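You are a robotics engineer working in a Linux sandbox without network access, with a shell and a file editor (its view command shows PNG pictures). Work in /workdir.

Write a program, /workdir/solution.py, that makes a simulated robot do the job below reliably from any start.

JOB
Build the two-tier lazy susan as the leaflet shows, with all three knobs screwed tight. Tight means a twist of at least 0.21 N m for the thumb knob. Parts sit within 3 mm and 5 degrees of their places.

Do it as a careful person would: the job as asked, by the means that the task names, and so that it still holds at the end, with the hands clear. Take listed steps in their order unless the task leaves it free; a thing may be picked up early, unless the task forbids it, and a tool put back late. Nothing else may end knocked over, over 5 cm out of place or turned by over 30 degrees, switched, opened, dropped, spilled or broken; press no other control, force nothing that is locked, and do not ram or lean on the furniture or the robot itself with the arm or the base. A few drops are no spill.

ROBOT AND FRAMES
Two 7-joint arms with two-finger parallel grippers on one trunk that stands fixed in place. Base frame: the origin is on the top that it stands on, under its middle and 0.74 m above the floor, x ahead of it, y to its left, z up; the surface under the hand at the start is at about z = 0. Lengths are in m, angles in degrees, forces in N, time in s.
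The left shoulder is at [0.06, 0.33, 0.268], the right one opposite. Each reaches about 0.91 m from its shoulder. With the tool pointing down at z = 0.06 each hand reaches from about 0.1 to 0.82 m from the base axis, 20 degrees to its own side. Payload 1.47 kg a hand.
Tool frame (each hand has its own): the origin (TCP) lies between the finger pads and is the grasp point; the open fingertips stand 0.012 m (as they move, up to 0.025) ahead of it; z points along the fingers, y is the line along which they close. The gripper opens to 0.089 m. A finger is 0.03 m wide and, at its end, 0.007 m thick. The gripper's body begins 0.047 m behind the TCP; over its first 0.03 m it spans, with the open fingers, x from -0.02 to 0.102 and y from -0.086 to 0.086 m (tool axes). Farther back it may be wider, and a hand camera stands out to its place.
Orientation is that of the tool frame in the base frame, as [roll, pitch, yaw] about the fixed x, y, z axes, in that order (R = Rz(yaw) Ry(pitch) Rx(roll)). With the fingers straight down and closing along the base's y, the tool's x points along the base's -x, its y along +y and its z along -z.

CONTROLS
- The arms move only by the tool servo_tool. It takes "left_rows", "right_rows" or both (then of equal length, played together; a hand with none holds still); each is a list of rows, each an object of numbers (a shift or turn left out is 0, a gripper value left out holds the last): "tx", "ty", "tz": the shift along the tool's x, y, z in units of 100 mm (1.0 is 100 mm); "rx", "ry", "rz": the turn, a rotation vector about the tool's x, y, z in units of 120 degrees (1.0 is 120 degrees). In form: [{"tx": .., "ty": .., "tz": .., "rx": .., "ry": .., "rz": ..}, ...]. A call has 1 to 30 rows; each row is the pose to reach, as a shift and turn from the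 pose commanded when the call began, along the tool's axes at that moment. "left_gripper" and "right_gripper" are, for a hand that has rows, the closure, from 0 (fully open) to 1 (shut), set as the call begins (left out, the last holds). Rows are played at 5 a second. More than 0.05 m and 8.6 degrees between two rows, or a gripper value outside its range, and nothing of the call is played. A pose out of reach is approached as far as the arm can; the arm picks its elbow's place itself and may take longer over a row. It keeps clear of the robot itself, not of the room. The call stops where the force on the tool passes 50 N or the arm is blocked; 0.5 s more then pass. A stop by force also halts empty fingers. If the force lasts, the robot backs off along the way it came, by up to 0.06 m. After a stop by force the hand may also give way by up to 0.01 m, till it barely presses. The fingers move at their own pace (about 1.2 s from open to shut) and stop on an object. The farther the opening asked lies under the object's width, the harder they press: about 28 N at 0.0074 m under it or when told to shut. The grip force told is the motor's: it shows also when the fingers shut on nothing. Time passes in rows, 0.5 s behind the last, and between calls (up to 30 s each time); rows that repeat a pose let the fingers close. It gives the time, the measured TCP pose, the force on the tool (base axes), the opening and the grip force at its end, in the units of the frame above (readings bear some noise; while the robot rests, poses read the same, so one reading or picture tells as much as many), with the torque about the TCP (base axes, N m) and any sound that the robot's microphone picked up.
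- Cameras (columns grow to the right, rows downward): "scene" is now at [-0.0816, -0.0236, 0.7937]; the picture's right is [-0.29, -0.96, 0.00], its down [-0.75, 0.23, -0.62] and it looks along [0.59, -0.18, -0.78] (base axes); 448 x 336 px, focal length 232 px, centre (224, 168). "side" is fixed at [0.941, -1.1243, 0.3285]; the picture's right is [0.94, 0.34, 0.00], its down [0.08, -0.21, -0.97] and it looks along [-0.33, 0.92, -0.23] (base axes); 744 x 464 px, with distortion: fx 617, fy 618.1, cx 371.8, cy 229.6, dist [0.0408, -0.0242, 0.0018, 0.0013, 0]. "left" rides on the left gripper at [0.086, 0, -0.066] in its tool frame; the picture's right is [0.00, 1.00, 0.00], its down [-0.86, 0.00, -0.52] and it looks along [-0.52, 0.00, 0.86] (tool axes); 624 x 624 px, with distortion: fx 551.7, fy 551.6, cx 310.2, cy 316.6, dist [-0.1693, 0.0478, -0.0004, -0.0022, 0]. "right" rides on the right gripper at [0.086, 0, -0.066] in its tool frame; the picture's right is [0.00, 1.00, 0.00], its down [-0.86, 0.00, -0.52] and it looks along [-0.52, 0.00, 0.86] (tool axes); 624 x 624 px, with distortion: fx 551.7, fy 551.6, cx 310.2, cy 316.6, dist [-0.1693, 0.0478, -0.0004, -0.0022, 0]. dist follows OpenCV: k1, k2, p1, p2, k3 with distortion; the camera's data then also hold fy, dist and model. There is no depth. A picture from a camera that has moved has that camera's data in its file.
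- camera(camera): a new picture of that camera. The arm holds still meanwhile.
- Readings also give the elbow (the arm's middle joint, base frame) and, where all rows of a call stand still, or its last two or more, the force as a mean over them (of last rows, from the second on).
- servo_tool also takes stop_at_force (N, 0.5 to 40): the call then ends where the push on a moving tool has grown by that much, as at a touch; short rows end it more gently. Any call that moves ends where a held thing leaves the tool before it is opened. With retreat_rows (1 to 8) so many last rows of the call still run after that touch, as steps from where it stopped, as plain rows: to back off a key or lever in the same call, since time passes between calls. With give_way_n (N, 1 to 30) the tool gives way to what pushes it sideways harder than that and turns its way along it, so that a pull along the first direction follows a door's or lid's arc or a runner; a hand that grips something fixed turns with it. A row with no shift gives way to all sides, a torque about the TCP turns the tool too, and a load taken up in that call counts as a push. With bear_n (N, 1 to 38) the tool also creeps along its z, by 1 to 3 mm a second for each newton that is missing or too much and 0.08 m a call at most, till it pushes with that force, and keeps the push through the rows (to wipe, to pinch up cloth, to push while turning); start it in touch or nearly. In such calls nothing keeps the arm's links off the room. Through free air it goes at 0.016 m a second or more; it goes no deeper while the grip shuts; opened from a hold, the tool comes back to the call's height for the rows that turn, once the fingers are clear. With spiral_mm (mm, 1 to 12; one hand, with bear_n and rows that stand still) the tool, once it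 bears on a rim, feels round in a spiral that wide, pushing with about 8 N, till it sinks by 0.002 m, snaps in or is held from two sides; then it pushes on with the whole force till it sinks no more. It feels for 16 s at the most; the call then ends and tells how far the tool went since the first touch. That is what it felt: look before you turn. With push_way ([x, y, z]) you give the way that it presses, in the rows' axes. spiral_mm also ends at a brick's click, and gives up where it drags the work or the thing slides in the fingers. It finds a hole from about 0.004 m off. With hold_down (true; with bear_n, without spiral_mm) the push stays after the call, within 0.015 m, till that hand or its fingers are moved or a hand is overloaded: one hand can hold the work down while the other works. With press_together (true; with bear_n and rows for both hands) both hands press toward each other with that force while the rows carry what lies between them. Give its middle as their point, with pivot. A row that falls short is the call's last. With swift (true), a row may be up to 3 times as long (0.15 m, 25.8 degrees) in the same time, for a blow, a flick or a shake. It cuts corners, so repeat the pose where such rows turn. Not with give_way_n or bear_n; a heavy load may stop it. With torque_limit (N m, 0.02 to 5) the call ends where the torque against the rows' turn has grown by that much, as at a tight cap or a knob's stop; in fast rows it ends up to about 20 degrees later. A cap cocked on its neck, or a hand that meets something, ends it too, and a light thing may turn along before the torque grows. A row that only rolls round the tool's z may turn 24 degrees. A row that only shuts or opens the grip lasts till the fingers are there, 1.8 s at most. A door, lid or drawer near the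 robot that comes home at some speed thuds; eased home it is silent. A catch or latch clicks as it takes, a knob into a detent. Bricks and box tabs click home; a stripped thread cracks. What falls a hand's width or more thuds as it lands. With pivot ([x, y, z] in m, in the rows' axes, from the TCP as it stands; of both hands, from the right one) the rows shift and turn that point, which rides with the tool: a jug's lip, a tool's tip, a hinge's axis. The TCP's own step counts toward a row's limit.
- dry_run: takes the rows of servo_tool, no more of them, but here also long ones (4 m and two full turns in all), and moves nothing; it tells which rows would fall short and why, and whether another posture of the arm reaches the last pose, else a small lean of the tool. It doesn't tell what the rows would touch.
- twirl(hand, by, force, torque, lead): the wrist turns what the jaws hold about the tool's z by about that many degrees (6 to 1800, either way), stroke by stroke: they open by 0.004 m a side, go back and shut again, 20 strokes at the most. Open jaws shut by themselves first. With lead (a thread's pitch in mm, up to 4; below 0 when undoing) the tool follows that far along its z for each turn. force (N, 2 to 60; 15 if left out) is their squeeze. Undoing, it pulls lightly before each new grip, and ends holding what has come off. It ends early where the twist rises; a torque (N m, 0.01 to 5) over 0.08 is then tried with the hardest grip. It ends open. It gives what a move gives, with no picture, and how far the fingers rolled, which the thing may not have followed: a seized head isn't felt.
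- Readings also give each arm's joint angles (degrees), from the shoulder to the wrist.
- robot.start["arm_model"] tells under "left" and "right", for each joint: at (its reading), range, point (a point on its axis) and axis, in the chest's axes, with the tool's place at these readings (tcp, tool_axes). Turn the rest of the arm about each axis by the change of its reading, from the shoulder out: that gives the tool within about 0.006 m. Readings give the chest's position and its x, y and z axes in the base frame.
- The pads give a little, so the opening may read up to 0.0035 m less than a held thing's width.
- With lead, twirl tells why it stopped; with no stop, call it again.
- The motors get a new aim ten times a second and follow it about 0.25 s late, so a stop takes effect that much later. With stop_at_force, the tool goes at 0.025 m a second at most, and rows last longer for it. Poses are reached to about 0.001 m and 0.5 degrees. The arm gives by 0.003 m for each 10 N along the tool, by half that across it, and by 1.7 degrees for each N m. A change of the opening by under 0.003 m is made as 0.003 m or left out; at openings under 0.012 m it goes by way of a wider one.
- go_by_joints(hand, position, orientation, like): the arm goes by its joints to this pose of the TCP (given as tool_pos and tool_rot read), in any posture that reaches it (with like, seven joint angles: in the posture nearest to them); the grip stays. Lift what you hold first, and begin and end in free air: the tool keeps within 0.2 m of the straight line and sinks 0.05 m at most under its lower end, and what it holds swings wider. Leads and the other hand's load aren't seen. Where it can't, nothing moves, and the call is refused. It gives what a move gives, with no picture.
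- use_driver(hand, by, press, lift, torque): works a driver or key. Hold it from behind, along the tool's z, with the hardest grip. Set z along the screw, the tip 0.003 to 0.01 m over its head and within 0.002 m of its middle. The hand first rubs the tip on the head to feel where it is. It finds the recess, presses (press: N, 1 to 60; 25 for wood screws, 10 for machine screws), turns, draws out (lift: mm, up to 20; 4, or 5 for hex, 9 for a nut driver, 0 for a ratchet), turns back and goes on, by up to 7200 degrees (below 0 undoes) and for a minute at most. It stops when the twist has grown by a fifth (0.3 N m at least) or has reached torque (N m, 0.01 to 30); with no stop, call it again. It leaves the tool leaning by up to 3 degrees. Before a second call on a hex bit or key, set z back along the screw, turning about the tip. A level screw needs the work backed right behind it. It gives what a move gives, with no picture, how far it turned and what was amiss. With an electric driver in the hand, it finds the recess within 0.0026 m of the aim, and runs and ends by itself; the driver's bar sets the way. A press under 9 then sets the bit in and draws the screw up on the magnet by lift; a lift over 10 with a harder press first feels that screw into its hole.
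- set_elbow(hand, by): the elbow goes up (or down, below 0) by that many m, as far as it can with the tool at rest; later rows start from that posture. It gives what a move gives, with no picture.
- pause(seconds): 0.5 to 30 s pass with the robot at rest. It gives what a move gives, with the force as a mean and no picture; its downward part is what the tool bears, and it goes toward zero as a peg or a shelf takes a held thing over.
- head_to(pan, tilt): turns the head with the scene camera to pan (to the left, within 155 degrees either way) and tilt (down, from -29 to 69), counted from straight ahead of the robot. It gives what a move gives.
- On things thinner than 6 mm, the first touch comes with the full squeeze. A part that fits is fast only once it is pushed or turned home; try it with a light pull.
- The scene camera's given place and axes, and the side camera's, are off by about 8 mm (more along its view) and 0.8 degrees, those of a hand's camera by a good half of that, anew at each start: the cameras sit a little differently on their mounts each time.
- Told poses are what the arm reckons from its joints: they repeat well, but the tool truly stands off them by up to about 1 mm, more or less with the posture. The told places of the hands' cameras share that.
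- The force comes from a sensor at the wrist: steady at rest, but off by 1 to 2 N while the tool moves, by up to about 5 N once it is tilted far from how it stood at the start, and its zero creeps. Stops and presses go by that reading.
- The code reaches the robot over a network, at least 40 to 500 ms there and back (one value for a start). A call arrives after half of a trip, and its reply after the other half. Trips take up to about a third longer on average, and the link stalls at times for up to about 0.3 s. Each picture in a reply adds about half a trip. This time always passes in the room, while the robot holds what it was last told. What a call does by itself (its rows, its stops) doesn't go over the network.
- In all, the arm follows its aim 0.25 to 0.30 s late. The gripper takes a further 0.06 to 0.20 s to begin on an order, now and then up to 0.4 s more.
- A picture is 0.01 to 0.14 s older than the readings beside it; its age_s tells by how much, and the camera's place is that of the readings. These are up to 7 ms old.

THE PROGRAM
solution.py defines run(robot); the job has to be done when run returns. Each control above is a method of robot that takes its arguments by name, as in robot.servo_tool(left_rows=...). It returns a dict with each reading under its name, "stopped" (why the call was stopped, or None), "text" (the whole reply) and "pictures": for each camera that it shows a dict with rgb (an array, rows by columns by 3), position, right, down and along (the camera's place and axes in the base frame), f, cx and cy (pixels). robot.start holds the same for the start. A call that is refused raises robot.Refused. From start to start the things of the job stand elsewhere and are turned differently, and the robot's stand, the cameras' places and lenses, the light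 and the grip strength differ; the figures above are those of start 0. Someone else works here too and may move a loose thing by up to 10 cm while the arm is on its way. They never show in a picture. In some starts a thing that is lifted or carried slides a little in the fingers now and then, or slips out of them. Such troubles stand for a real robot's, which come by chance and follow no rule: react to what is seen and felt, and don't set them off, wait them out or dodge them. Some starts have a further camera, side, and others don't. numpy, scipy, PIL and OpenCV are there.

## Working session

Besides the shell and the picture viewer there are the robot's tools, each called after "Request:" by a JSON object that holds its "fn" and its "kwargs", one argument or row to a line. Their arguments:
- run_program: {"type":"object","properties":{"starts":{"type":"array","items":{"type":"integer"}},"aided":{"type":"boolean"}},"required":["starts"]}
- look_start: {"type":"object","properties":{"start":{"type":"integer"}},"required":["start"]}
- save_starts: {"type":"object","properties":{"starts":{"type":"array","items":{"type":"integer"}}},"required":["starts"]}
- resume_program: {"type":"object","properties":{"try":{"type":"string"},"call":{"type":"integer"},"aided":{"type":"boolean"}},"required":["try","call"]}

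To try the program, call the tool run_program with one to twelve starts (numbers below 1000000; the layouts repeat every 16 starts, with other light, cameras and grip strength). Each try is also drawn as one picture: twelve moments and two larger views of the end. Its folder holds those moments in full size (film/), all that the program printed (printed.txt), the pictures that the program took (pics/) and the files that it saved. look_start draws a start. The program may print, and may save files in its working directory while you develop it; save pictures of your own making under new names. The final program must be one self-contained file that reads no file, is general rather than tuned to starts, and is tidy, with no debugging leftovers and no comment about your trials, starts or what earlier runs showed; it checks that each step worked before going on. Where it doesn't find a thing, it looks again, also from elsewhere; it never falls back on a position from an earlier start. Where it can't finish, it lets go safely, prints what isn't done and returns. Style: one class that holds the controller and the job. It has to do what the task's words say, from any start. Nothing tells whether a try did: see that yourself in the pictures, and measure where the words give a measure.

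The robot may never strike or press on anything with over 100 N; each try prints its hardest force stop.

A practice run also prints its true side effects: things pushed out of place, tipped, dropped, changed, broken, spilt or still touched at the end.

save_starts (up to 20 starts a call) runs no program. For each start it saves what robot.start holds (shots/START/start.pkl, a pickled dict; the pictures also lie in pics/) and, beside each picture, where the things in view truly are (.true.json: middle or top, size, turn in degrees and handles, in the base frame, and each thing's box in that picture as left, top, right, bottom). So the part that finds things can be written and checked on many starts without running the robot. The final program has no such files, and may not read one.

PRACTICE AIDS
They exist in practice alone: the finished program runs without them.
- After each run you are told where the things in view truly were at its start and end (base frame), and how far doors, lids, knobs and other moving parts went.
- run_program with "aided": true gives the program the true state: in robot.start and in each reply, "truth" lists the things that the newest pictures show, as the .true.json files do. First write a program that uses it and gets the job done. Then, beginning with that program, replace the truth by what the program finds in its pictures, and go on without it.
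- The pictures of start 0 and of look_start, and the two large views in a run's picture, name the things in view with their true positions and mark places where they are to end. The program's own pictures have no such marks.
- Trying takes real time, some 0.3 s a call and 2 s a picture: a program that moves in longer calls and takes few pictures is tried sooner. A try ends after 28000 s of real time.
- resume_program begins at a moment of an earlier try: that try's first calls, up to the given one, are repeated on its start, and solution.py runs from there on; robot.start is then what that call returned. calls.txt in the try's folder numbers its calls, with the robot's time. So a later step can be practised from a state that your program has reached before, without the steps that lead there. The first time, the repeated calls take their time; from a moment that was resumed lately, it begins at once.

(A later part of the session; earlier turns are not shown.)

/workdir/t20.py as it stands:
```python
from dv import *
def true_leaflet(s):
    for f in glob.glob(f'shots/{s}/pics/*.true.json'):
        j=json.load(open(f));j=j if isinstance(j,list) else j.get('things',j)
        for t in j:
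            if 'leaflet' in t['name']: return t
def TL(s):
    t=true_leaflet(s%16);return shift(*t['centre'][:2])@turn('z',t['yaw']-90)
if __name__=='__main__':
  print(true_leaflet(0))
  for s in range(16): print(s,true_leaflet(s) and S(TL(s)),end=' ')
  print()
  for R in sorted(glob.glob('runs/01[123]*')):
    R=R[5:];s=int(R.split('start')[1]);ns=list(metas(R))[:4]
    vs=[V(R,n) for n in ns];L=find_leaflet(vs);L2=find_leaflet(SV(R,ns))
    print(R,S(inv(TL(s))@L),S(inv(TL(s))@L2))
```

Request:
{"fn": "run_program", "kwargs": {
  "starts": [12,13,7,1,4,5,6,9,11,14,15,8],
  "aided": true
}}

```text
start 12: the program ran to its end; ended at 1111 s after 542 calls; force stops 0; side effects: none; picture: runs/016_start12/film.png
truly, at the start (base frame, m): lazy susan base middle [0.469, 0.034, 0.021], turned 105.0 degrees; ball ring middle [0.606, 0.219, 0.014], turned 78.0 degrees; lower tier middle [0.437, -0.306, 0.021], turned -175.0 degrees; square post middle [0.589, -0.145, 0.066], turned 87.0 degrees; square post middle [0.591, -0.21, 0.066], turned 87.0 degrees; square post middle [0.588, -0.275, 0.066], turned 87.0 degrees; upper tier middle [0.418, 0.403, 0.017], turned -88.0 degrees; thumb knob middle [0.59, 0.345, 0.024], turned -90.0 degrees; thumb knob middle [0.559, 0.411, 0.024], turned -126.0 degrees; thumb knob middle [0.418, 0.176, 0.024], turned 125.0 degrees; lower tier board middle [0.479, -0.25, 0.011], turned 87.0 degrees; upper tier board middle [0.475, 0.31, 0.005], turned 90.0 degrees; lazy susan leaflet middle [0.188, 0.046, 0.133], turned 97.0 degrees
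truly, at the end (base frame, m): lazy susan base middle [0.469, 0.034, 0.021], turned 105.0 degrees; ball ring middle [0.469, 0.034, 0.017], turned 48.0 degrees; lower tier middle [0.469, 0.033, 0.034], turned -123.0 degrees; square post middle [0.472, 0.099, 0.083], turned 175.0 degrees; square post middle [0.524, -0.003, 0.083], turned 145.0 degrees; square post middle [0.41, 0.003, 0.083], turned 114.0 degrees; upper tier middle [0.469, 0.032, 0.134], turned -123.0 degrees; thumb knob middle [0.472, 0.099, 0.145], turned -140.0 degrees; thumb knob middle [0.41, 0.003, 0.145], turned 152.0 degrees; thumb knob middle [0.524, -0.003, 0.145], turned 28.0 degrees; upper tier board middle [0.475, 0.31, 0.005], turned 90.0 degrees; lower tier board middle [0.479, -0.25, 0.011], turned 87.0 degrees; small yellow t-shirt middle [0.252, 0.611, 0.032], its own corners (two of the hem, then the upper outer ends) [[0.331, 0.615, 0.001], [0.259, 0.607, 0.001], [0.203, 0.709, 0.001], [0.307, 0.534, 0.001]], the middle of its top edge [0.168, 0.634, 0.005], 21% lying open
542 The lazy susan is built.

start 13: the program ran to its end; ended at 1283 s after 605 calls; force stops 0; side effects: none; picture: runs/016_start13/film.png
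truly, at the start (base frame, m): lazy susan base middle [0.493, -0.019, 0.021], turned -60.0 degrees; ball ring middle [0.61, 0.175, 0.014], turned 90.0 degrees; lower tier middle [0.419, -0.388, 0.021], turned -62.0 degrees; square post middle [0.63, -0.21, 0.066], turned 90.0 degrees; square post middle [0.635, -0.275, 0.066], turned 90.0 degrees; square post middle [0.635, -0.34, 0.066], turned 90.0 degrees; upper tier middle [0.482, 0.303, 0.017], turned 55.0 degrees; thumb knob middle [0.662, 0.292, 0.024], turned -128.0 degrees; thumb knob middle [0.717, 0.391, 0.015], turned -167.0 degrees; thumb knob middle [0.495, 0.148, 0.024], turned -90.0 degrees; lazy susan leaflet middle [0.223, -0.002, 0.133], turned 87.0 degrees; upper tier board middle [0.525, 0.26, 0.005], turned 90.0 degrees
truly, at the end (base frame, m): lazy susan base middle [0.493, -0.019, 0.021], turned -60.0 degrees; ball ring middle [0.493, -0.02, 0.017], turned 59.0 degrees; lower tier middle [0.492, -0.019, 0.034], turned -63.0 degrees; square post middle [0.489, -0.085, 0.083], turned 85.0 degrees; square post middle [0.551, 0.011, 0.083], turned 115.0 degrees; square post middle [0.437, 0.017, 0.083], turned 144.0 degrees; upper tier middle [0.493, -0.019, 0.134], turned -63.0 degrees; thumb knob middle [0.551, 0.011, 0.145], turned -179.0 degrees; thumb knob middle [0.437, 0.017, 0.145], turned -2.0 degrees; thumb knob middle [0.489, -0.085, 0.145], turned -154.0 degrees; lower tier board middle [0.525, -0.32, 0.011], turned 90.0 degrees; small yellow t-shirt middle [0.302, 0.561, 0.032], its own corners (two of the hem, then the upper outer ends) [[0.381, 0.565, 0.001], [0.309, 0.557, 0.001], [0.253, 0.659, 0.001], [0.357, 0.484, 0.001]], the middle of its top edge [0.218, 0.584, 0.005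], 21% lying open; upper tier board middle [0.525, 0.26, 0.005], turned 90.0 degrees
125 Setback: the post isn't where it was
605 The lazy susan is built.

start 7: the program ran to its end; ended at 1230 s after 593 calls; force stops 0; side effects: none; picture: runs/016_start7/film.png
truly, at the start (base frame, m): lazy susan base middle [0.415, -0.045, 0.021], turned 101.0 degrees; ball ring middle [0.566, 0.172, 0.014], turned 89.0 degrees; lower tier middle [0.382, -0.356, 0.021], turned -93.0 degrees; square post middle [0.584, -0.203, 0.066], turned 91.0 degrees; square post middle [0.59, -0.268, 0.066], turned 91.0 degrees; square post middle [0.591, -0.333, 0.066], turned 91.0 degrees; upper tier middle [0.441, 0.303, 0.017], turned 54.0 degrees; thumb knob middle [0.599, 0.292, 0.024], turned -91.0 degrees; thumb knob middle [0.667, 0.363, 0.015], turned -107.0 degrees; thumb knob middle [0.537, 0.071, 0.015], turned -145.0 degrees; lazy susan leaflet middle [0.182, -0.003, 0.133], turned 96.0 degrees; lower tier board middle [0.481, -0.315, 0.011], turned 91.0 degrees; upper tier board middle [0.483, 0.259, 0.005], turned 89.0 degrees
truly, at the end (base frame, m): lazy susan base middle [0.415, -0.045, 0.021], turned 101.0 degrees; ball ring middle [0.415, -0.045, 0.017], turned 59.0 degrees; lower tier middle [0.415, -0.046, 0.034], turned -45.0 degrees; square post middle [0.352, -0.029, 0.084], turned 164.0 degrees; square post middle [0.433, -0.11, 0.083], turned 103.0 degrees; square post middle [0.461, 0.002, 0.083], turned 134.0 degrees; upper tier middle [0.416, -0.046, 0.134], turned 76.0 degrees; thumb knob middle [0.461, 0.002, 0.145], turned -154.0 degrees; thumb knob middle [0.433, -0.11, 0.145], turned -100.0 degrees; thumb knob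 middle [0.352, -0.029, 0.145], turned -155.0 degrees; lower tier board middle [0.481, -0.315, 0.011], turned 91.0 degrees; upper tier board middle [0.483, 0.259, 0.005], turned 89.0 degrees; small yellow t-shirt middle [0.252, 0.561, 0.032], its own corners (two of the hem, then the upper outer ends) [[0.331, 0.565, 0.001], [0.259, 0.557, 0.001], [0.203, 0.659, 0.001], [0.307, 0.484, 0.001]], the middle of its top edge [0.168, 0.584, 0.005], 21% lying open
593 The lazy susan is built.

start 1: the program ran to its end; ended at 1241 s after 514 calls; force stops 0; side effects: none; picture: runs/016_start1/film.png
truly, at the start (base frame, m): lazy susan base middle [0.521, 0.246, 0.021], turned -25.0 degrees; ball ring middle [0.66, 0.425, 0.014], turned 90.0 degrees; lower tier middle [0.546, 0.012, 0.021], turned 169.0 degrees; square post middle [0.677, 0.031, 0.066], turned 89.0 degrees; square post middle [0.681, -0.034, 0.066], turned 89.0 degrees; square post middle [0.68, -0.099, 0.066], turned 89.0 degrees; upper tier middle [0.473, 0.552, 0.017], turned -91.0 degrees; thumb knob middle [0.703, 0.527, 0.024], turned -18.0 degrees; thumb knob middle [0.612, 0.65, 0.024], turned -14.0 degrees; thumb knob middle [0.689, 0.328, 0.015], turned -23.0 degrees; lazy susan leaflet middle [0.264, 0.109, 0.133], turned 100.0 degrees; lower tier board middle [0.571, -0.078, 0.011], turned 89.0 degrees
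truly, at the end (base frame, m): lazy susan base middle [0.521, 0.246, 0.021], turned -25.0 degrees; ball ring middle [0.521, 0.246, 0.017], turned 75.0 degrees; lower tier middle [0.521, 0.246, 0.034], turned -153.0 degrees; square post middle [0.455, 0.249, 0.083], turned 85.0 degrees; square post middle [0.557, 0.302, 0.083], turned 55.0 degrees; square post middle [0.551, 0.187, 0.083], turned 115.0 degrees; upper tier middle [0.52, 0.247, 0.134], turned -153.0 degrees; thumb knob middle [0.455, 0.249, 0.145], turned -52.0 degrees; thumb knob middle [0.557, 0.302, 0.145], turned -69.0 degrees; thumb knob middle [0.551, 0.187, 0.145], turned -58.0 degrees; upper tier board middle [0.575, 0.51, 0.005], turned 90.0 degrees
514 The lazy susan is built.

start 4: the program ran to its end; ended at 1153 s after 524 calls; force stops 0; side effects: none; picture: runs/016_start4/film.png
truly, at the start (base frame, m): lazy susan base middle [0.552, -0.053, 0.021], turned -68.0 degrees; ball ring middle [0.624, 0.19, 0.014], turned 94.0 degrees; lower tier middle [0.517, -0.391, 0.021], turned -169.0 degrees; square post middle [0.624, -0.22, 0.066], turned 97.0 degrees; square post middle [0.636, -0.284, 0.066], turned 97.0 degrees; square post middle [0.643, -0.349, 0.066], turned 97.0 degrees; upper tier middle [0.487, 0.309, 0.017], turned 59.0 degrees; thumb knob middle [0.645, 0.312, 0.024], turned -86.0 degrees; thumb knob middle [0.636, 0.376, 0.024], turned -86.0 degrees; thumb knob middle [0.621, 0.083, 0.015], turned 171.0 degrees; upper tier board middle [0.533, 0.269, 0.005], turned 94.0 degrees; lazy susan leaflet middle [0.225, -0.054, 0.133], turned 94.0 degrees; lower tier board middle [0.532, -0.341, 0.011], turned 97.0 degrees
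truly, at the end (base frame, m): lazy susan base middle [0.552, -0.053, 0.021], turned -68.0 degrees; ball ring middle [0.552, -0.054, 0.017], turned 93.0 degrees; lower tier middle [0.552, -0.053, 0.034], turned -105.0 degrees; square post middle [0.535, 0.011, 0.083], turned 102.0 degrees; square post middle [0.505, -0.099, 0.083], turned 132.0 degrees; square post middle [0.615, -0.071, 0.083], turned 72.0 degrees; upper tier middle [0.552, -0.054, 0.134], turned 14.0 degrees; thumb knob middle [0.505, -0.099, 0.145], turned -152.0 degrees; thumb knob middle [0.535, 0.011, 0.145], turned -135.0 degrees; thumb knob middle [0.615, -0.071, 0.145], turned 66.0 degrees; lower tier board middle [0.532, -0.341, 0.011], turned 97.0 degrees; small yellow t-shirt middle [0.302, 0.561, 0.032], its own corners (two of the hem, then the upper outer ends) [[0.381, 0.565, 0.001], [0.309, 0.557, 0.001], [0.253, 0.659, 0.001], [0.357, 0.484, 0.001]], the middle of its top edge [0.218, 0.584, 0.005], 21% lying open; upper tier board middle [0.533, 0.269, 0.005], turned 94.0 degrees
158 Setback: the post slipped out of the fingers
524 The lazy susan is built.

start 5: the program ran to its end; ended at 1308 s after 610 calls; force stops 0; side effects: none; picture: runs/016_start5/film.png
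truly, at the start (base frame, m): lazy susan base middle [0.624, -0.041, 0.021], turned -81.0 degrees; ball ring middle [0.647, 0.14, 0.014], turned 93.0 degrees; lower tier middle [0.545, -0.404, 0.021], turned -157.0 degrees; square post middle [0.694, -0.216, 0.066], turned 92.0 degrees; square post middle [0.701, -0.28, 0.066], turned 92.0 degrees; square post middle [0.703, -0.345, 0.066], turned 92.0 degrees; upper tier middle [0.512, 0.26, 0.017], turned 58.0 degrees; thumb knob middle [0.689, 0.275, 0.024], turned 166.0 degrees; thumb knob middle [0.689, 0.335, 0.024], turned 120.0 degrees; thumb knob middle [0.477, 0.096, 0.024], turned -92.0 degrees; lazy susan leaflet middle [0.258, -0.118, 0.133], turned 90.0 degrees; upper tier board middle [0.557, 0.22, 0.005], turned 93.0 degrees; lower tier board middle [0.593, -0.329, 0.011], turned 92.0 degrees
truly, at the end (base frame, m): lazy susan base middle [0.624, -0.041, 0.021], turned -81.0 degrees; ball ring middle [0.625, -0.041, 0.017], turned 78.0 degrees; lower tier middle [0.624, -0.041, 0.034], turned -118.0 degrees; square post middle [0.682, -0.072, 0.083], turned 60.0 degrees; square post middle [0.622, 0.025, 0.083], turned 89.0 degrees; square post middle [0.569, -0.076, 0.083], turned 119.0 degrees; upper tier middle [0.624, -0.042, 0.134], turned 2.0 degrees; thumb knob middle [0.569, -0.076, 0.145], turned 107.0 degrees; thumb knob middle [0.622, 0.025, 0.145], turned 72.0 degrees; thumb knob middle [0.682, -0.072, 0.145], turned -92.0 degrees; small yellow t-shirt middle [0.352, 0.511, 0.032], its own corners (two of the hem, then the upper outer ends) [[0.431, 0.515, 0.001], [0.359, 0.507, 0.001], [0.303, 0.609, 0.001], [0.407, 0.434, 0.001]], the middle of its top edge [0.268, 0.534, 0.005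], 21% lying open; lower tier board middle [0.593, -0.329, 0.011], turned 92.0 degrees; upper tier board middle [0.557, 0.22, 0.005], turned 93.0 degrees
222 Setback: the upper tier slid in the fingers
360 Setback: the knob slid in the fingers
610 The lazy susan is built.

start 6: the program ran to its end; ended at 1345 s after 604 calls; force stops 0; side effects: none; picture: runs/016_start6/film.png
truly, at the start (base frame, m): lazy susan base middle [0.567, 0.082, 0.021], turned -76.0 degrees; ball ring middle [0.624, 0.285, 0.014], turned 90.0 degrees; lower tier middle [0.516, -0.234, 0.021], turned 109.0 degrees; square post middle [0.667, -0.108, 0.066], turned 89.0 degrees; square post middle [0.67, -0.173, 0.066], turned 89.0 degrees; square post middle [0.668, -0.238, 0.066], turned 89.0 degrees; upper tier middle [0.495, 0.412, 0.017], turned 55.0 degrees; thumb knob middle [0.653, 0.405, 0.024], turned -90.0 degrees; thumb knob middle [0.679, 0.47, 0.024], turned 1.0 degrees; thumb knob middle [0.424, 0.246, 0.024], turned -172.0 degrees; upper tier board middle [0.538, 0.37, 0.005], turned 90.0 degrees; small yellow t-shirt middle [0.302, 0.661, 0.032], its own corners (two of the hem, then the upper outer ends) [[0.381, 0.665, 0.001], [0.309, 0.657, 0.001], [0.253, 0.759, 0.001], [0.357, 0.584, 0.001]], the middle of its top edge [0.218, 0.684, 0.005], 21% lying open
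truly, at the end (base frame, m): lazy susan base middle [0.567, 0.082, 0.021], turned -76.0 degrees; ball ring middle [0.566, 0.081, 0.017], turned 75.0 degrees; lower tier middle [0.566, 0.082, 0.034], turned 146.0 degrees; square post middle [0.632, 0.078, 0.083], turned 84.0 degrees; square post middle [0.537, 0.141, 0.083], turned 114.0 degrees; square post middle [0.53, 0.027, 0.083], turned 144.0 degrees; upper tier middle [0.567, 0.081, 0.134], turned 26.0 degrees; thumb knob middle [0.633, 0.078, 0.145], turned -126.0 degrees; thumb knob middle [0.537, 0.141, 0.145], turned -47.0 degrees; thumb knob middle [0.53, 0.026, 0.145], turned 121.0 degrees; upper tier board middle [0.538, 0.37, 0.005], turned 90.0 degrees; small yellow t-shirt middle [0.302, 0.661, 0.032], its own corners (two of the hem, then the upper outer ends) [[0.381, 0.665, 0.001], [0.309, 0.657, 0.001], [0.253, 0.759, 0.001], [0.357, 0.584, 0.001]], the middle of its top edge [0.218, 0.684, 0.005], 21% lying open; lower tier board middle [0.559, -0.215, 0.011], turned 88.0 degrees
108 Setback: a move was cut short: stopped in row 8 (right hand): the held thing left the tool; the commanded pose is now the measured one
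266 Setback: the upper tier slid in the fingers
604 The lazy susan is built.

start 9: the program ran to its end; ended at 1046 s after 496 calls; force stops 0; side effects: none; picture: runs/016_start9/film.png
truly, at the start (base frame, m): lazy susan base middle [0.539, -0.042, 0.021], turned -75.0 degrees; ball ring middle [0.627, 0.193, 0.014], turned 101.0 degrees; lower tier middle [0.501, -0.367, 0.021], turned 119.0 degrees; square post middle [0.625, -0.215, 0.066], turned 99.0 degrees; square post middle [0.64, -0.278, 0.066], turned 99.0 degrees; square post middle [0.651, -0.343, 0.066], turned 99.0 degrees; upper tier middle [0.477, 0.294, 0.017], turned 66.0 degrees; thumb knob middle [0.633, 0.316, 0.024], turned -79.0 degrees; thumb knob middle [0.679, 0.38, 0.015], turned 66.0 degrees; thumb knob middle [0.519, 0.144, 0.024], turned -79.0 degrees; lazy susan leaflet middle [0.21, -0.05, 0.133], turned 92.0 degrees; lower tier board middle [0.539, -0.341, 0.011], turned 99.0 degrees; upper tier board middle [0.527, 0.26, 0.005], turned 101.0 degrees
truly, at the end (base frame, m): lazy susan base middle [0.539, -0.042, 0.021], turned -75.0 degrees; ball ring middle [0.539, -0.043, 0.017], turned 71.0 degrees; lower tier middle [0.539, -0.042, 0.034], turned -168.0 degrees; square post middle [0.552, -0.107, 0.083], turned 99.0 degrees; square post middle [0.588, 0.001, 0.083], turned 130.0 degrees; square post middle [0.476, -0.022, 0.083], turned 159.0 degrees; upper tier middle [0.539, -0.043, 0.134], turned 72.0 degrees; thumb knob middle [0.588, 0.001, 0.145], turned -131.0 degrees; thumb knob middle [0.552, -0.107, 0.145], turned 0.0 degrees; thumb knob middle [0.476, -0.022, 0.145], turned 169.0 degrees; lower tier board middle [0.539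, -0.341, 0.011], turned 99.0 degrees; small yellow t-shirt middle [0.302, 0.561, 0.032], its own corners (two of the hem, then the upper outer ends) [[0.381, 0.565, 0.001], [0.309, 0.557, 0.001], [0.253, 0.659, 0.001], [0.357, 0.484, 0.001]], the middle of its top edge [0.218, 0.584, 0.005], 21% lying open; upper tier board middle [0.527, 0.26, 0.005], turned 101.0 degrees
496 The lazy susan is built.

start 11: the program ran to its end; ended at 1867 s after 835 calls; force stops 0; side effects: none; picture: runs/016_start11/film.png
truly, at the start (base frame, m): lazy susan base middle [0.565, -0.089, 0.021], turned 94.0 degrees; ball ring middle [0.653, 0.073, 0.014], turned 89.0 degrees; lower tier middle [0.59, -0.439, 0.021], turned 3.0 degrees; square post middle [0.712, -0.288, 0.066], turned 91.0 degrees; square post middle [0.718, -0.353, 0.066], turned 91.0 degrees; square post middle [0.719, -0.418, 0.066], turned 91.0 degrees; upper tier middle [0.472, 0.238, 0.017], turned -103.0 degrees; thumb knob middle [0.685, 0.193, 0.024], turned -91.0 degrees; thumb knob middle [0.633, 0.285, 0.024], turned -74.0 degrees; thumb knob middle [0.538, 0.047, 0.024], turned -91.0 degrees; upper tier board middle [0.569, 0.159, 0.005], turned 89.0 degrees; lazy susan leaflet middle [0.261, -0.198, 0.133], turned 101.0 degrees; small yellow t-shirt middle [0.352, 0.461, 0.032], its own corners (two of the hem, then the upper outer ends) [[0.431, 0.465, 0.001], [0.359, 0.457, 0.001], [0.303, 0.559, 0.001], [0.407, 0.384, 0.001]], the middle of its top edge [0.268, 0.484, 0.005], 21% lying open
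truly, at the end (base frame, m): lazy susan base middle [0.565, -0.089, 0.021], turned 94.0 degrees; ball ring middle [0.564, -0.088, 0.017], turned 75.0 degrees; lower tier middle [0.565, -0.088, 0.034], turned 77.0 degrees; square post middle [0.584, -0.152, 0.083], turned 104.0 degrees; square post middle [0.501, -0.073, 0.083], turned 164.0 degrees; square post middle [0.61, -0.04, 0.083], turned 134.0 degrees; upper tier middle [0.566, -0.088, 0.134], turned -163.0 degrees; thumb knob middle [0.501, -0.073, 0.145], turned -134.0 degrees; thumb knob middle [0.611, -0.04, 0.145], turned -116.0 degrees; thumb knob middle [0.584, -0.152, 0.145], turned -165.0 degrees; lower tier board middle [0.608, -0.4, 0.011], turned 91.0 degrees; small yellow t-shirt middle [0.352, 0.461, 0.032], its own corners (two of the hem, then the upper outer ends) [[0.431, 0.465, 0.001], [0.359, 0.457, 0.001], [0.303, 0.559, 0.001], [0.407, 0.384, 0.001]], the middle of its top edge [0.268, 0.484, 0.005], 21% lying open
134 Setback: a move was cut short: stopped in row 7 (right hand): the held thing left the tool; the commanded pose is now the measured one
358 Setback: a knob has left its place
417 Setback: no loose knob was seen
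473 Setback: the knob isn't where it was
760 Setback: the knob didn't come tight
835 The lazy susan is built.

start 14: the program ran to its end; ended at 1148 s after 499 calls; force stops 0; side effects: none; picture: runs/016_start14/film.png
truly, at the start (base frame, m): lazy susan base middle [0.547, -0.056, 0.021], turned -97.0 degrees; ball ring middle [0.66, 0.175, 0.014], turned 90.0 degrees; lower tier middle [0.518, -0.391, 0.021], turned -138.0 degrees; square post middle [0.68, -0.21, 0.066], turned 90.0 degrees; square post middle [0.685, -0.275, 0.066], turned 90.0 degrees; square post middle [0.685, -0.34, 0.066], turned 90.0 degrees; upper tier middle [0.532, 0.303, 0.017], turned 55.0 degrees; thumb knob middle [0.69, 0.295, 0.024], turned -90.0 degrees; thumb knob middle [0.717, 0.358, 0.024], turned -169.0 degrees; thumb knob middle [0.545, 0.148, 0.024], turned -90.0 degrees; lower tier board middle [0.575, -0.32, 0.011], turned 90.0 degrees; lazy susan leaflet middle [0.261, -0.065, 0.133], turned 91.0 degrees; small yellow t-shirt middle [0.352, 0.561, 0.032], its own corners (two of the hem, then the upper outer ends) [[0.431, 0.565, 0.001], [0.359, 0.557, 0.001], [0.303, 0.659, 0.001], [0.407, 0.484, 0.001]], the middle of its top edge [0.268, 0.584, 0.005], 21% lying open
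truly, at the end (base frame, m): lazy susan base middle [0.547, -0.056, 0.021], turned -97.0 degrees; ball ring middle [0.547, -0.056, 0.017], turned 60.0 degrees; lower tier middle [0.546, -0.056, 0.034], turned -106.0 degrees; square post middle [0.61, -0.075, 0.083], turned 71.0 degrees; square post middle [0.531, 0.008, 0.083], turned 101.0 degrees; square post middle [0.499, -0.102, 0.083], turned 131.0 degrees; upper tier middle [0.547, -0.057, 0.134], turned 13.0 degrees; thumb knob middle [0.531, 0.008, 0.145], turned -138.0 degrees; thumb knob middle [0.499, -0.102, 0.145], turned 126.0 degrees; thumb knob middle [0.61, -0.075, 0.145], turned -123.0 degrees; small yellow t-shirt middle [0.352, 0.561, 0.032], its own corners (two of the hem, then the upper outer ends) [[0.431, 0.565, 0.001], [0.359, 0.557, 0.001], [0.303, 0.659, 0.001], [0.407, 0.484, 0.001]], the middle of its top edge [0.268, 0.584, 0.005], 21% lying open; lower tier board middle [0.575, -0.32, 0.011], turned 90.0 degrees; upper tier board middle [0.575, 0.26, 0.005], turned 90.0 degrees
499 The lazy susan is built.

start 15: the program ran to its end; ended at 1173 s after 515 calls; force stops 0; side effects: none; picture: runs/016_start15/film.png
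truly, at the start (base frame, m): lazy susan base middle [0.557, -0.03, 0.021], turned -56.0 degrees; ball ring middle [0.61, 0.175, 0.014], turned 90.0 degrees; lower tier middle [0.479, -0.388, 0.021], turned 26.0 degrees; square post middle [0.642, -0.214, 0.066], turned 90.0 degrees; square post middle [0.647, -0.279, 0.066], turned 90.0 degrees; square post middle [0.647, -0.344, 0.066], turned 90.0 degrees; upper tier middle [0.482, 0.303, 0.017], turned 55.0 degrees; thumb knob middle [0.64, 0.295, 0.024], turned -90.0 degrees; thumb knob middle [0.648, 0.377, 0.024], turned -163.0 degrees; thumb knob middle [0.473, 0.124, 0.024], turned 34.0 degrees; lower tier board middle [0.537, -0.324, 0.011], turned 90.0 degrees; lazy susan leaflet middle [0.202, -0.038, 0.133], turned 90.0 degrees; upper tier board middle [0.525, 0.26, 0.005], turned 90.0 degrees
truly, at the end (base frame, m): lazy susan base middle [0.557, -0.03, 0.021], turned -56.0 degrees; ball ring middle [0.556, -0.031, 0.017], turned 60.0 degrees; lower tier middle [0.556, -0.031, 0.034], turned 87.0 degrees; square post middle [0.49, -0.028, 0.083], turned 85.0 degrees; square post middle [0.592, 0.025, 0.084], turned 145.0 degrees; square post middle [0.586, -0.089, 0.083], turned 115.0 degrees; upper tier middle [0.555, -0.031, 0.134], turned -32.0 degrees; thumb knob middle [0.592, 0.025, 0.146], turned -144.0 degrees; thumb knob middle [0.49, -0.028, 0.145], turned 134.0 degrees; thumb knob middle [0.586, -0.09, 0.145], turned -47.0 degrees; lower tier board middle [0.537, -0.324, 0.011], turned 90.0 degrees; small yellow t-shirt middle [0.302, 0.561, 0.032], its own corners (two of the hem, then the upper outer ends) [[0.381, 0.565, 0.001], [0.309, 0.557, 0.001], [0.253, 0.659, 0.001], [0.357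, 0.484, 0.001]], the middle of its top edge [0.218, 0.584, 0.005], 21% lying open; upper tier board middle [0.525, 0.26, 0.005], turned 90.0 degrees
515 The lazy susan is built.

start 8: the program ran to its end; ended at 328 s after 146 calls; force stops 0; side effects: none; picture: runs/016_start8/film.png
truly, at the start (base frame, m): lazy susan base middle [0.434, 0.021, 0.021], turned 60.0 degrees; ball ring middle [0.56, 0.225, 0.014], turned 90.0 degrees; lower tier middle [0.338, -0.34, 0.021], turned -45.0 degrees; square post middle [0.576, -0.171, 0.066], turned 88.0 degrees; square post middle [0.579, -0.236, 0.066], turned 88.0 degrees; square post middle [0.577, -0.301, 0.066], turned 88.0 degrees; upper tier middle [0.432, 0.353, 0.017], turned 55.0 degrees; thumb knob middle [0.605, 0.317, 0.024], turned -149.0 degrees; thumb knob middle [0.613, 0.449, 0.024], turned -25.0 degrees; thumb knob middle [0.391, 0.188, 0.024], turned -10.0 degrees; lazy susan leaflet middle [0.205, 0.02, 0.133], turned 90.0 degrees; lower tier board middle [0.467, -0.277, 0.011], turned 88.0 degrees; upper tier board middle [0.475, 0.31, 0.005], turned 90.0 degrees
truly, at the end (base frame, m): lazy susan base middle [0.434, 0.021, 0.021], turned 60.0 degrees; ball ring middle [0.56, 0.225, 0.014], turned 90.0 degrees; lower tier middle [0.338, -0.34, 0.021], turned -45.0 degrees; square post middle [0.576, -0.171, 0.066], turned 88.0 degrees; square post middle [0.579, -0.236, 0.066], turned 88.0 degrees; square post middle [0.577, -0.301, 0.066], turned 88.0 degrees; upper tier middle [0.432, 0.353, 0.017], turned 55.0 degrees; thumb knob middle [0.605, 0.317, 0.024], turned -149.0 degrees; thumb knob middle [0.613, 0.449, 0.024], turned -25.0 degrees; thumb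 knob middle [0.391, 0.188, 0.024], turned -10.0 degrees; upper tier board middle [0.475, 0.31, 0.005], turned 90.0 degrees; lower tier board middle [0.467, -0.277, 0.011], turned 88.0 degrees; small yellow t-shirt middle [0.252, 0.611, 0.032], its own corners (two of the hem, then the upper outer ends) [[0.331, 0.615, 0.001], [0.259, 0.607, 0.001], [0.203, 0.709, 0.001], [0.307, 0.534, 0.001]], the middle of its top edge [0.168, 0.634, 0.005], 21% lying open
m leant on something, up to 10 N': ''}
78 EXTRA {'the right upper arm leant on something, up to 20 N': ''}
78 Setback: a move was cut short: stopped in row 14 (right hand): the arm was blocked (upper arm on something outside); the commanded pose is now the measured one
79 EXTRA {'the right upper arm leant on something, up to 6 N': ''}
80 EXTRA {'the right upper arm leant on something, up to 10 N': ''}
82 EXTRA {'the right forearm leant on something, up to 5 N': ''}
94 EXTRA {'the right upper arm leant on something, up to 28 N': ''}
94 Setback: a move was cut short: stopped in row 14 (right hand): the arm was blocked; the commanded pose is now the measured one
95 EXTRA {'the right upper arm leant on something, up to 7 N': ''}
96 EXTRA {'the right upper arm leant on something, up to 13 N': ''}
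97 EXTRA {'the right upper arm leant on something, up to 5 N': ''}
98 EXTRA {'the right upper arm leant on something, up to 5 N': ''}
110 EXTRA {'the right upper arm leant on something, up to 26 N': ''}
110 Setback: a move was cut short: stopped in row 14 (right hand): the arm was blocked (upper arm on something outside); the commanded pose is now the measured one
111 EXTRA {'the right upper arm leant on something, up to 7 N': ''}
112 EXTRA {'the right upper arm leant on something, up to 12 N': ''}
113 EXTRA {'the right upper arm leant on something, up to 10 N': ''}
114 EXTRA {'the right upper arm leant on something, up to 10 N': ''}
126 EXTRA {'the right upper arm leant on something, up to 29 N': ''}
126 Setback: a move was cut short: stopped in row 15 (right hand): the arm was blocked (upper arm on something outside); the commanded pose is now the measured one
127 EXTRA {'the right upper arm leant on something, up to 7 N': ''}
128 EXTRA {'the right upper arm leant on something, up to 9 N': ''}
129 EXTRA {'the right upper arm leant on something, up to 6 N': ''}
142 EXTRA {'the right upper arm leant on something, up to 28 N': ''}
142 Setback: a move was cut short: stopped in row 16 (right hand): the arm was blocked; the commanded pose is now the measured one
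143 EXTRA {'the right upper arm leant on something, up to 9 N': ''}
144 EXTRA {'the right upper arm leant on something, up to 13 N': ''}
145 EXTRA {'the right upper arm leant on something, up to 6 N': ''}
146 Not done: find the parts; clear the space round the base; fit each ring; fit each lower tier; fit each post; fit each upper tier; fit each knob; tighten knob 1; tighten knob 2; tighten knob 3; check the knobs
```

```bash
cd /workdir && cp p1.py p1_016.py && cp p2.py p2_016.py; head -40 runs/016_start8/log.txt | cut -c1-220; head -22 runs/016_start8/moves.txt | cut -c1-260; grep -c leant runs/016_*/log.txt
```

```text
  16   37.0 find_surroundings => None (304.5 20.2 0.0 y-0.7 t0.0){left:0 right:0} 
  29   68.7  refit [v29] lower tier (336.8 -341.4 20.4 y44.7 t0.2) => (336.6 -342.9 19.7 y44.6 t0.1) T<338.0 -340.0 9.0 y-45.0 t0> 
  30   72.8  PRINT EXTRA {'the right forearm leant on something, up to 20 N': ''}
  30   72.8 PRINT Setback: a move was cut short: stopped in row 15 (right hand): the arm was blocked; the commanded pose is now the measured one
  30   72.8 let_go:
  31   73.6  PRINT EXTRA {'the right forearm leant on something, up to 6 N': ''}
  32   75.5  PRINT EXTRA {'the right forearm leant on something, up to 12 N': ''}
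  33   76.3 PRINT EXTRA {'the right forearm leant on something, up to 6 N': ''}
  34   79.6 PRINT EXTRA {'the right forearm leant on something, up to 10 N': ''}
  45  103.3  refit [v45] lower tier (339.3 -341.4 20.5 y44.6 t0.1) => (336.6 -342.5 19.8 y44.6 t0.2) T<338.0 -340.0 9.0 y-45.0 t0> 
  46  107.0  PRINT EXTRA {'the right forearm leant on something, up to 22 N': ''}
  46  107.0 PRINT Setback: a move was cut short: stopped in row 14 (right hand): the arm was blocked; the commanded pose is now the measured one
  46  107.0 let_go:
  47  107.8  PRINT EXTRA {'the right forearm leant on something, up to 5 N': ''}
  48  109.6  PRINT EXTRA {'the right forearm leant on something, up to 12 N': ''}
  49  110.5 PRINT EXTRA {'the right forearm leant on something, up to 6 N': ''}
  50  113.5 PRINT EXTRA {'the right forearm leant on something, up to 6 N': ''}
  61  140.2  refit [v61] lower tier (336.2 -341.3 20.2 y44.5 t0.2) => (336.6 -342.6 19.7 y44.5 t0.1) T<338.0 -340.0 9.0 y-45.0 t0> 
  62  144.0  PRINT EXTRA {'the right upper arm leant on something, up to 19 N': ''}
  62  144.0 PRINT Setback: a move was cut short: stopped in row 14 (right hand): the arm was blocked; the commanded pose is now the measured one
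  62  144.0 let_go:
  63  144.9  PRINT EXTRA {'the right upper arm leant on something, up to 8 N': ''}
  64  146.7  PRINT EXTRA {'the right upper arm leant on something, up to 12 N': ''}
  65  147.6 PRINT EXTRA {'the right upper arm leant on something, up to 10 N': ''}
  66  150.8 PRINT EXTRA {'the right upper arm leant on something, up to 10 N': ''}
  77  177.6  refit [v77] lower tier (336.7 -341.7 20.6 y44.6 t0.2) => (336.8 -342.7 19.7 y44.6 t0.2) T<338.0 -340.0 9.0 y-45.0 t0> 
  78  181.5  PRINT EXTRA {'the right upper arm leant on something, up to 20 N': ''}
  78  181.5 PRINT Setback: a move was cut short: stopped in row 14 (right hand): the arm was blocked (upper arm on something outside); the commanded pose is now the measured one
  78  181.5 let_go:
  79  182.3  PRINT EXTRA {'the right upper arm leant on something, up to 6 N': ''}
  80  184.2  PRINT EXTRA {'the right upper arm leant on something, up to 10 N': ''}
  82  188.3 PRINT EXTRA {'the right forearm leant on something, up to 5 N': ''}
  93  213.0  refit [v93] lower tier (339.3 -341.6 20.5 y44.6 t0.2) => (336.6 -343.0 19.6 y44.6 t0.1) T<338.0 -340.0 9.0 y-45.0 t0> 
  94  216.8  PRINT EXTRA {'the right upper arm leant on something, up to 28 N': ''}
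  94  216.8 PRINT Setback: a move was cut short: stopped in row 14 (right hand): the arm was blocked; the commanded pose is now the measured one
  94  216.8 let_go:
  95  217.7  PRINT EXTRA {'the right upper arm leant on something, up to 7 N': ''}
  96  219.5  PRINT EXTRA {'the right upper arm leant on something, up to 13 N': ''}
  97  220.4 PRINT EXTRA {'the right upper arm leant on something, up to 5 N': ''}
  98  223.4 PRINT EXTRA {'the right upper arm leant on something, up to 5 N': ''}
   1    4.6 servo l n20  pos [0.5, 0.3303, 0.3798] rot [180.0, 0.0, 180.0] F [-0.4, 0.0, 0.1] M [0.01, -0.05, 0.0] gap 0.0887 gf 0.0 j [58, -11, -51, 99, -9, 88, -173]  
   2    8.7 go_by l n0  pos [0.5702, 0.3298, 0.3598] rot [-179.8, 0.0, 0.0] F [-0.2, 0.1, 0.0] M [-0.02, -0.02, 0.01] gap 0.0887 gf 0.1 j [43, 10, -48, 87, 7, 86, -5]  
   3   13.4 servo r n20  pos [0.5003, -0.3299, 0.3805] rot [-180.0, 0.0, 180.0] F [0.3, -0.1, 0.2] M [0.01, 0.03, 0.01] gap 0.0887 gf 0.1 j [52, -10, -47, 99, -7, 88, -174]  
   4   17.6 go_by r n0  pos [0.5696, -0.3299, 0.3601] rot [180.0, -0.1, 0.1] F [0.2, 0.1, 0.3] M [-0.02, 0.02, 0.0] gap 0.0887 gf 0.1 j [0, 7, 0, 87, 0, 86, 0]  
   5   19.8 servo r n8  pos [0.5408, -0.5006, 0.3197] rot [-179.9, 0.2, -19.5] F [-0.1, 0.0, 0.2] M [-0.01, -0.02, 0.01] gap 0.0887 gf 0.1 j [-10, 6, -10, 94, 1, 80, -1]  
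   6   20.9 go_by r n0  pos [0.5407, -0.5003, 0.3198] rot [-179.9, 0.2, -19.4] F [0.1, 0.1, 0.3] M [-0.03, 0.01, 0.01] gap 0.0887 gf 0.1 j [-20, 6, 0, 94, 0, 80, 0]  
   7   23.6 servo l n10  pos [0.5, 0.0605, 0.3606] rot [179.9, 3.0, 0.2] F [0.1, 0.2, -0.1] M [-0.03, 0.01, 0.0] gap 0.0887 gf 0.1 j [58, 12, -32, 82, 8, 91, 26]  
   9   26.9 servo l n12  pos [0.5007, 0.4007, 0.3598] rot [179.8, 2.9, -0.3] F [-0.1, 0.2, -0.2] M [-0.04, -0.02, 0.01] gap 0.0887 gf 0.1 j [46, -6, -52, 98, -5, 88, -6]  
  11   29.1 servo l n7  pos [0.5407, 0.5005, 0.3201] rot [-180.0, 0.3, 19.4] F [-0.2, 0.0, -0.1] M [0.0, -0.04, 0.0] gap 0.0887 gf 0.0 j [33, 11, -59, 94, 10, 80, -7]  
  12   30.1 go_by l n0  pos [0.5406, 0.5001, 0.3203] rot [179.9, 0.2, 19.4] F [-0.2, 0.1, -0.1] M [-0.01, -0.03, 0.0] gap 0.0887 gf 0.1 j [30, 10, -54, 94, 8, 80, -6]  
  13   33.8 servo r n15  pos [0.5006, -0.0595, 0.3588] rot [179.7, 2.7, -0.3] F [0.4, 0.1, 0.3] M [-0.01, 0.06, 0.01] gap 0.0887 gf 0.0 j [10, 12, 25, 82, -4, 90, 35]  
  15   37.0 servo r n12  pos [0.5013, -0.4009, 0.359] rot [-179.8, 3.1, 0.0] F [0.3, 0.3, 0.2] M [-0.04, 0.05, 0.01] gap 0.0887 gf 0.1 j [-12, -3, 3, 98, 0, 88, -9]  
  17   39.6 servo r n1 {'_gripper': 0.0} pos [0.5013, -0.4006, 0.359] rot [-179.8, 3.1, 0.0] F [0.3, 0.3, 0.2] M [-0.04, 0.05, 0.01] gap 0.0887 gf 0.1 j [-12, -3, 3, 98, 0, 88, -9]  
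  18   42.7 servo r n12  pos [0.5398, -0.0598, 0.3399] rot [179.8, -23.7, 0.2] F [-0.5, -0.1, -0.7] M [0.02, -0.12, 0.01] gap 0.0887 gf 0.2 j [5, -2, 28, 108, -15, 55, 40]  
  20   44.9 servo r n7  pos [0.5399, -0.1959, 0.3392] rot [179.9, -24.3, 0.2] F [-0.5, 0.1, -0.6] M [0.0, -0.11, 0.01] gap 0.0887 gf 0.0 j [-4, -15, 20, 121, -2, 49, 17]  
  22   47.1 servo r n7  pos [0.5393, -0.3309, 0.3389] rot [-179.7, -24.3, -0.4] F [-0.4, -0.1, -0.7] M [0.02, -0.1, 0.01] gap 0.0887 gf 0.1 j [-7, -18, 6, 126, 3, 48, -2]  
  24   49.4 servo r n7  pos [0.5408, -0.4658, 0.3396] rot [-179.7, -23.7, -0.3] F [-0.4, 0.0, -0.7] M [0.0, -0.11, 0.01] gap 0.0887 gf 0.0 j [-11, -13, -7, 120, 8, 50, -21]  
  26   51.6 servo r n7  pos [0.5405, -0.6003, 0.3407] rot [179.8, -24.1, 0.3] F [-0.4, 0.1, -0.6] M [-0.01, -0.1, 0.01] gap 0.0887 gf 0.1 j [-16, -2, -18, 108, 15, 54, -41]  
  28   68.7 servo r n19  pos [0.3377, -0.3834, 0.2177] rot [-179.9, -7.8, -87.2] F [0.3, 0.4, 0.3] M [-0.05, 0.04, 0.01] gap 0.0887 gf 0.0 j [-24, -41, 16, 153, 4, 65, 74]  
  30   72.8 servo r n18  pos [0.3363, -0.3481, 0.2454] rot [-176.5, -17.9, -18.5] F [-0.5, 0.0, -0.4] M [0.0, -0.09, 0.01] gap 0.0887 gf 0.0 j [-2, -59, -1, 163, -3, 58, 17] stopped in row 15 (right hand): the arm was blocked; the commanded pose is now the mea
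  31   73.6 servo r n1 {'_gripper': 0.0} pos [0.3363, -0.3481, 0.2455] rot [-176.5, -17.9, -18.5] F [-0.5, 0.2, -0.3] M [-0.03, -0.09, 0.01] gap 0.0887 gf 0.0 j [-2, -59, -1, 163, -3, 58, 17]  {'the right forearm leant on something, up to 6 N': '', 'stops so f
  32   75.5 servo r n6 {'at_force': 12} pos [0.336, -0.3481, 0.2554] rot [-176.5, -17.9, -18.6] F [-0.3, 0.1, -0.3] M [-0.01, -0.06, 0.0] gap 0.0887 gf 0.1 j [-2, -59, -1, 161, -3, 59, 17]  {'the right forearm leant on something, up to 12 N': '', 'stops so far
runs/016_start1/log.txt:0
runs/016_start11/log.txt:0
runs/016_start12/log.txt:0
runs/016_start13/log.txt:0
runs/016_start14/log.txt:0
runs/016_start15/log.txt:0
runs/016_start4/log.txt:0
runs/016_start5/log.txt:0
runs/016_start6/log.txt:0
runs/016_start7/log.txt:0
runs/016_start8/log.txt:37
runs/016_start9/log.txt:0
```

View /workdir/runs/016_start8/film.png

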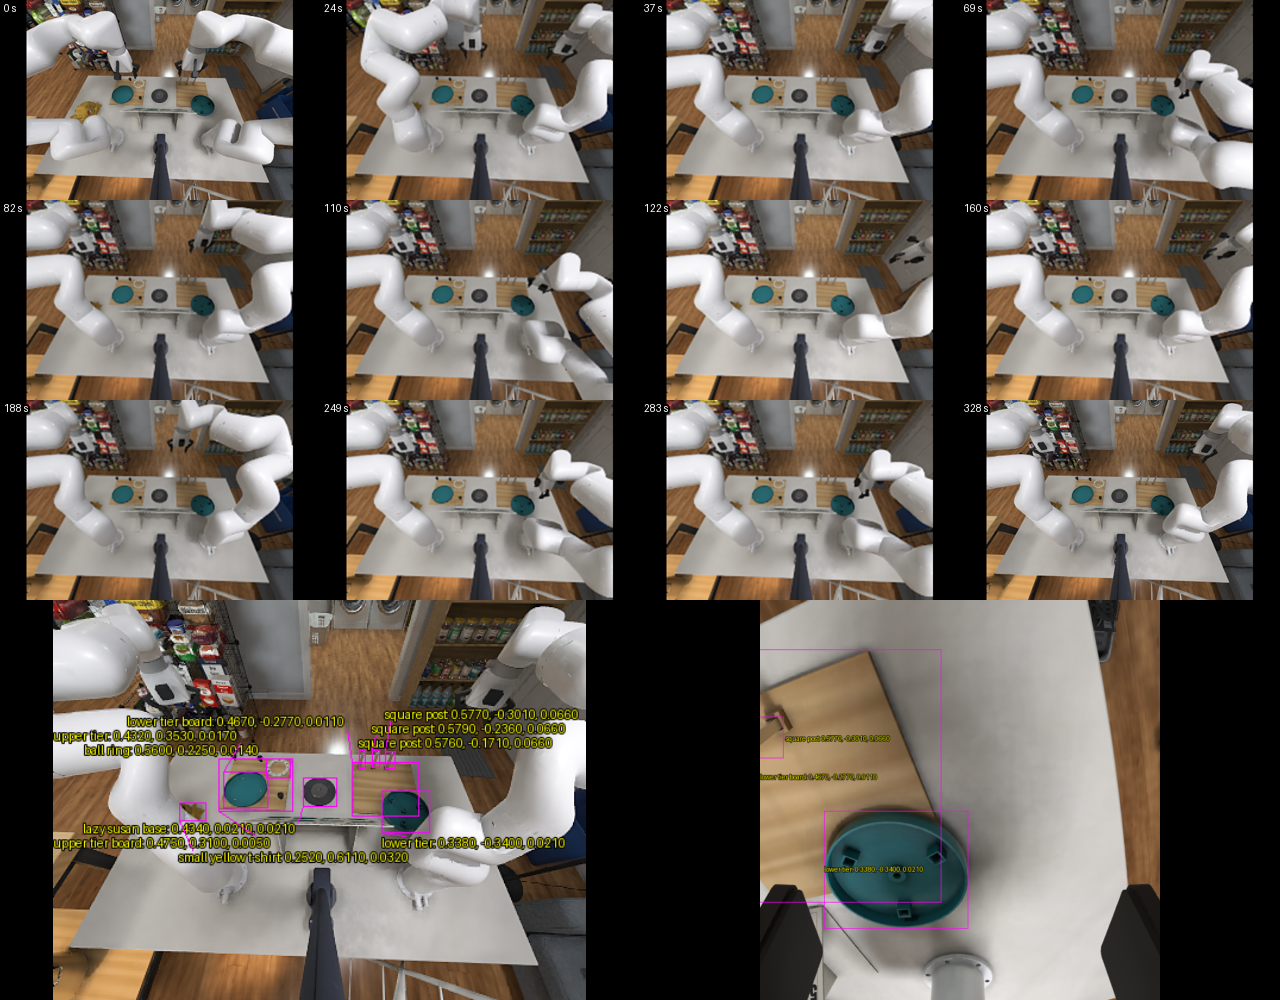

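```bash
cd /workdir && cat t17.py && python t17.py '016*' | cut -c1-220; cat t21.py | head -30
```

```text
import re,sys,glob,numpy as np
for f in sorted(glob.glob('/workdir/runs/%s/moves.txt'%sys.argv[1])):
    J={'l':[],'r':[]};P={'l':[],'r':[]}
    for l in list(open(f))[4:]:
        w=l.split();j=eval(re.search(r' j (\[.*?\])',l).group(1));J[w[3]].append(j)
        p=eval(re.search(r' pos (\[.*?\])',l).group(1))
        if abs(abs(p[1])-.5)<.004 and abs(p[0]-.5)<.004 and not 'gripper' in l: P[w[3]].append('%d/%d/%d'%tuple(j[:3]))
    for h in J: print(f.split('/')[-2][9:],h,np.min(J[h],0),np.max(J[h],0),'park',*P[h][:7])
1 l [ -32  -20  -58   50  -18   30 -152] [ 58  52  30 146  18  90 133] park
1 r [-23 -18 -21  49 -19  37 -70] [ 51  53  49 125  16  90  93] park
11 l [ -70  -28  -72   60  -37  -37 -127] [ 91  68  93 144  23  91 104] park
11 r [ -32  -29  -60   54  -36   36 -134] [ 45  60  45 134  17  90 150] park
12 l [  5 -42 -80  82 -31  27 -70] [112  41 -16 154  42  91  93] park
12 r [ -21  -36  -37   81  -33   28 -111] [ 59  49  42 154  15  90 151] park
13 l [ -54  -24  -60   72  -44   28 -149] [ 61  47  59 144  30  95 128] park
13 r [-21 -39 -34  53 -20  27 -76] [ 52  57  35 156  21  90  85] park
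14 l [-20 -18 -60  74 -28  34 -87] [ 60  49  50 137  16  91  88] park
14 r [ -20  -18  -32   64  -18   33 -131] [ 49  55  31 140  15  91 151] park
15 l [-26 -25 -61  81 -23  34 -87] [ 61  40  45 146  15  90  85] park
15 r [ -18  -24  -35   70  -16   30 -139] [ 48  41  31 146  16  90 150] park
4 l [-44 -25 -59  44 -27  29 -88] [ 58  51  53 146  15  91  85] park
4 r [ -20  -18  -30   71  -21   33 -131] [ 39  35  37 138  15  90 151] park
5 l [ -55  -27  -57   51  -43   29 -130] [ 56  53  59 140  19  90 125] park
5 r [ -30  -29  -63   41  -21   35 -121] [ 49  56  28 134  15  90 144] park
6 l [ -29  -27  -58   59  -29   28 -147] [ 57  51  55 149  18  90 138] park
6 r [-32 -27 -31  38 -16  33 -88] [ 46  58  33 138  17  90  88] park
7 l [-126  -33  -58   82  -58   14 -168] [ 57  35 144 154 110  90 152] park
7 r [ -22  -48  -50   49  -40   15 -123] [ 92  63  46 160  26  90 150] park
8 l [ 30  -6 -59  82  -5  80  -7] [ 58  12 -32  98  10  91  26] park
8 r [-28 -61 -46  71 -17  47 -45] [ 21  24  28 163  15  90  85] park
9 l [ -25  -24  -61   61  -25   27 -146] [ 60  46  50 149  16  90 138] park
9 r [-20 -21 -30  80 -19  30 -87] [ 35  37  31 142  15  90  88] park
from t20 import *
from t19 import AM,re,ast
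# where does the leaflet's top edge lie in the frame of the upper arm (out of plane = right, up = off the arm's top, along)?
def links(hand,q):
    m=AM[hand];T=shift(z=0.268);pts=[];axs=[]
    for a,p,ax,qq in zip(m['at'],m['point'],m['axis'],q):
        ax=np.array(ax)/norm(ax)
        T=T@shift(*p)@twist([0,0,0,*(ax*(qq-a)*DEG)])@shift(*-np.array(p));pts.append(apply(T,[p])[0]);axs.append(T[:3,:3]@ax)
    return np.array(pts),np.array(axs)
DATA=[]
for R in sorted(glob.glob('runs/01[1-3]*')):
    R=R[5:];s=int(R.split('start')[1]);L=TL(s)@shift(0.0965)
    for l in open(f'runs/{R}/moves.txt'):
        w=l.split();hand={'l':'left','r':'right'}[w[3]];q=ast.literal_eval(re.search(r' j (\[.*?\])',l).group(1))
        pos,rot=[ast.literal_eval(re.search(k+r' (\[.*?\])',l).group(1)) for k in('pos','rot')]
        m=re.search(r"the \w+ (\w+ ?\w*) leant on something, up to (\d+)",l)
        DATA.append((R,int(w[0]),hand,q,L,m.groups() if m else None,frame(pos,Rotation.from_euler('xyz',rot,degrees=True))))
if __name__=='__main__':
  import matplotlib;matplotlib.use('Agg');import matplotlib.pyplot as plt
```

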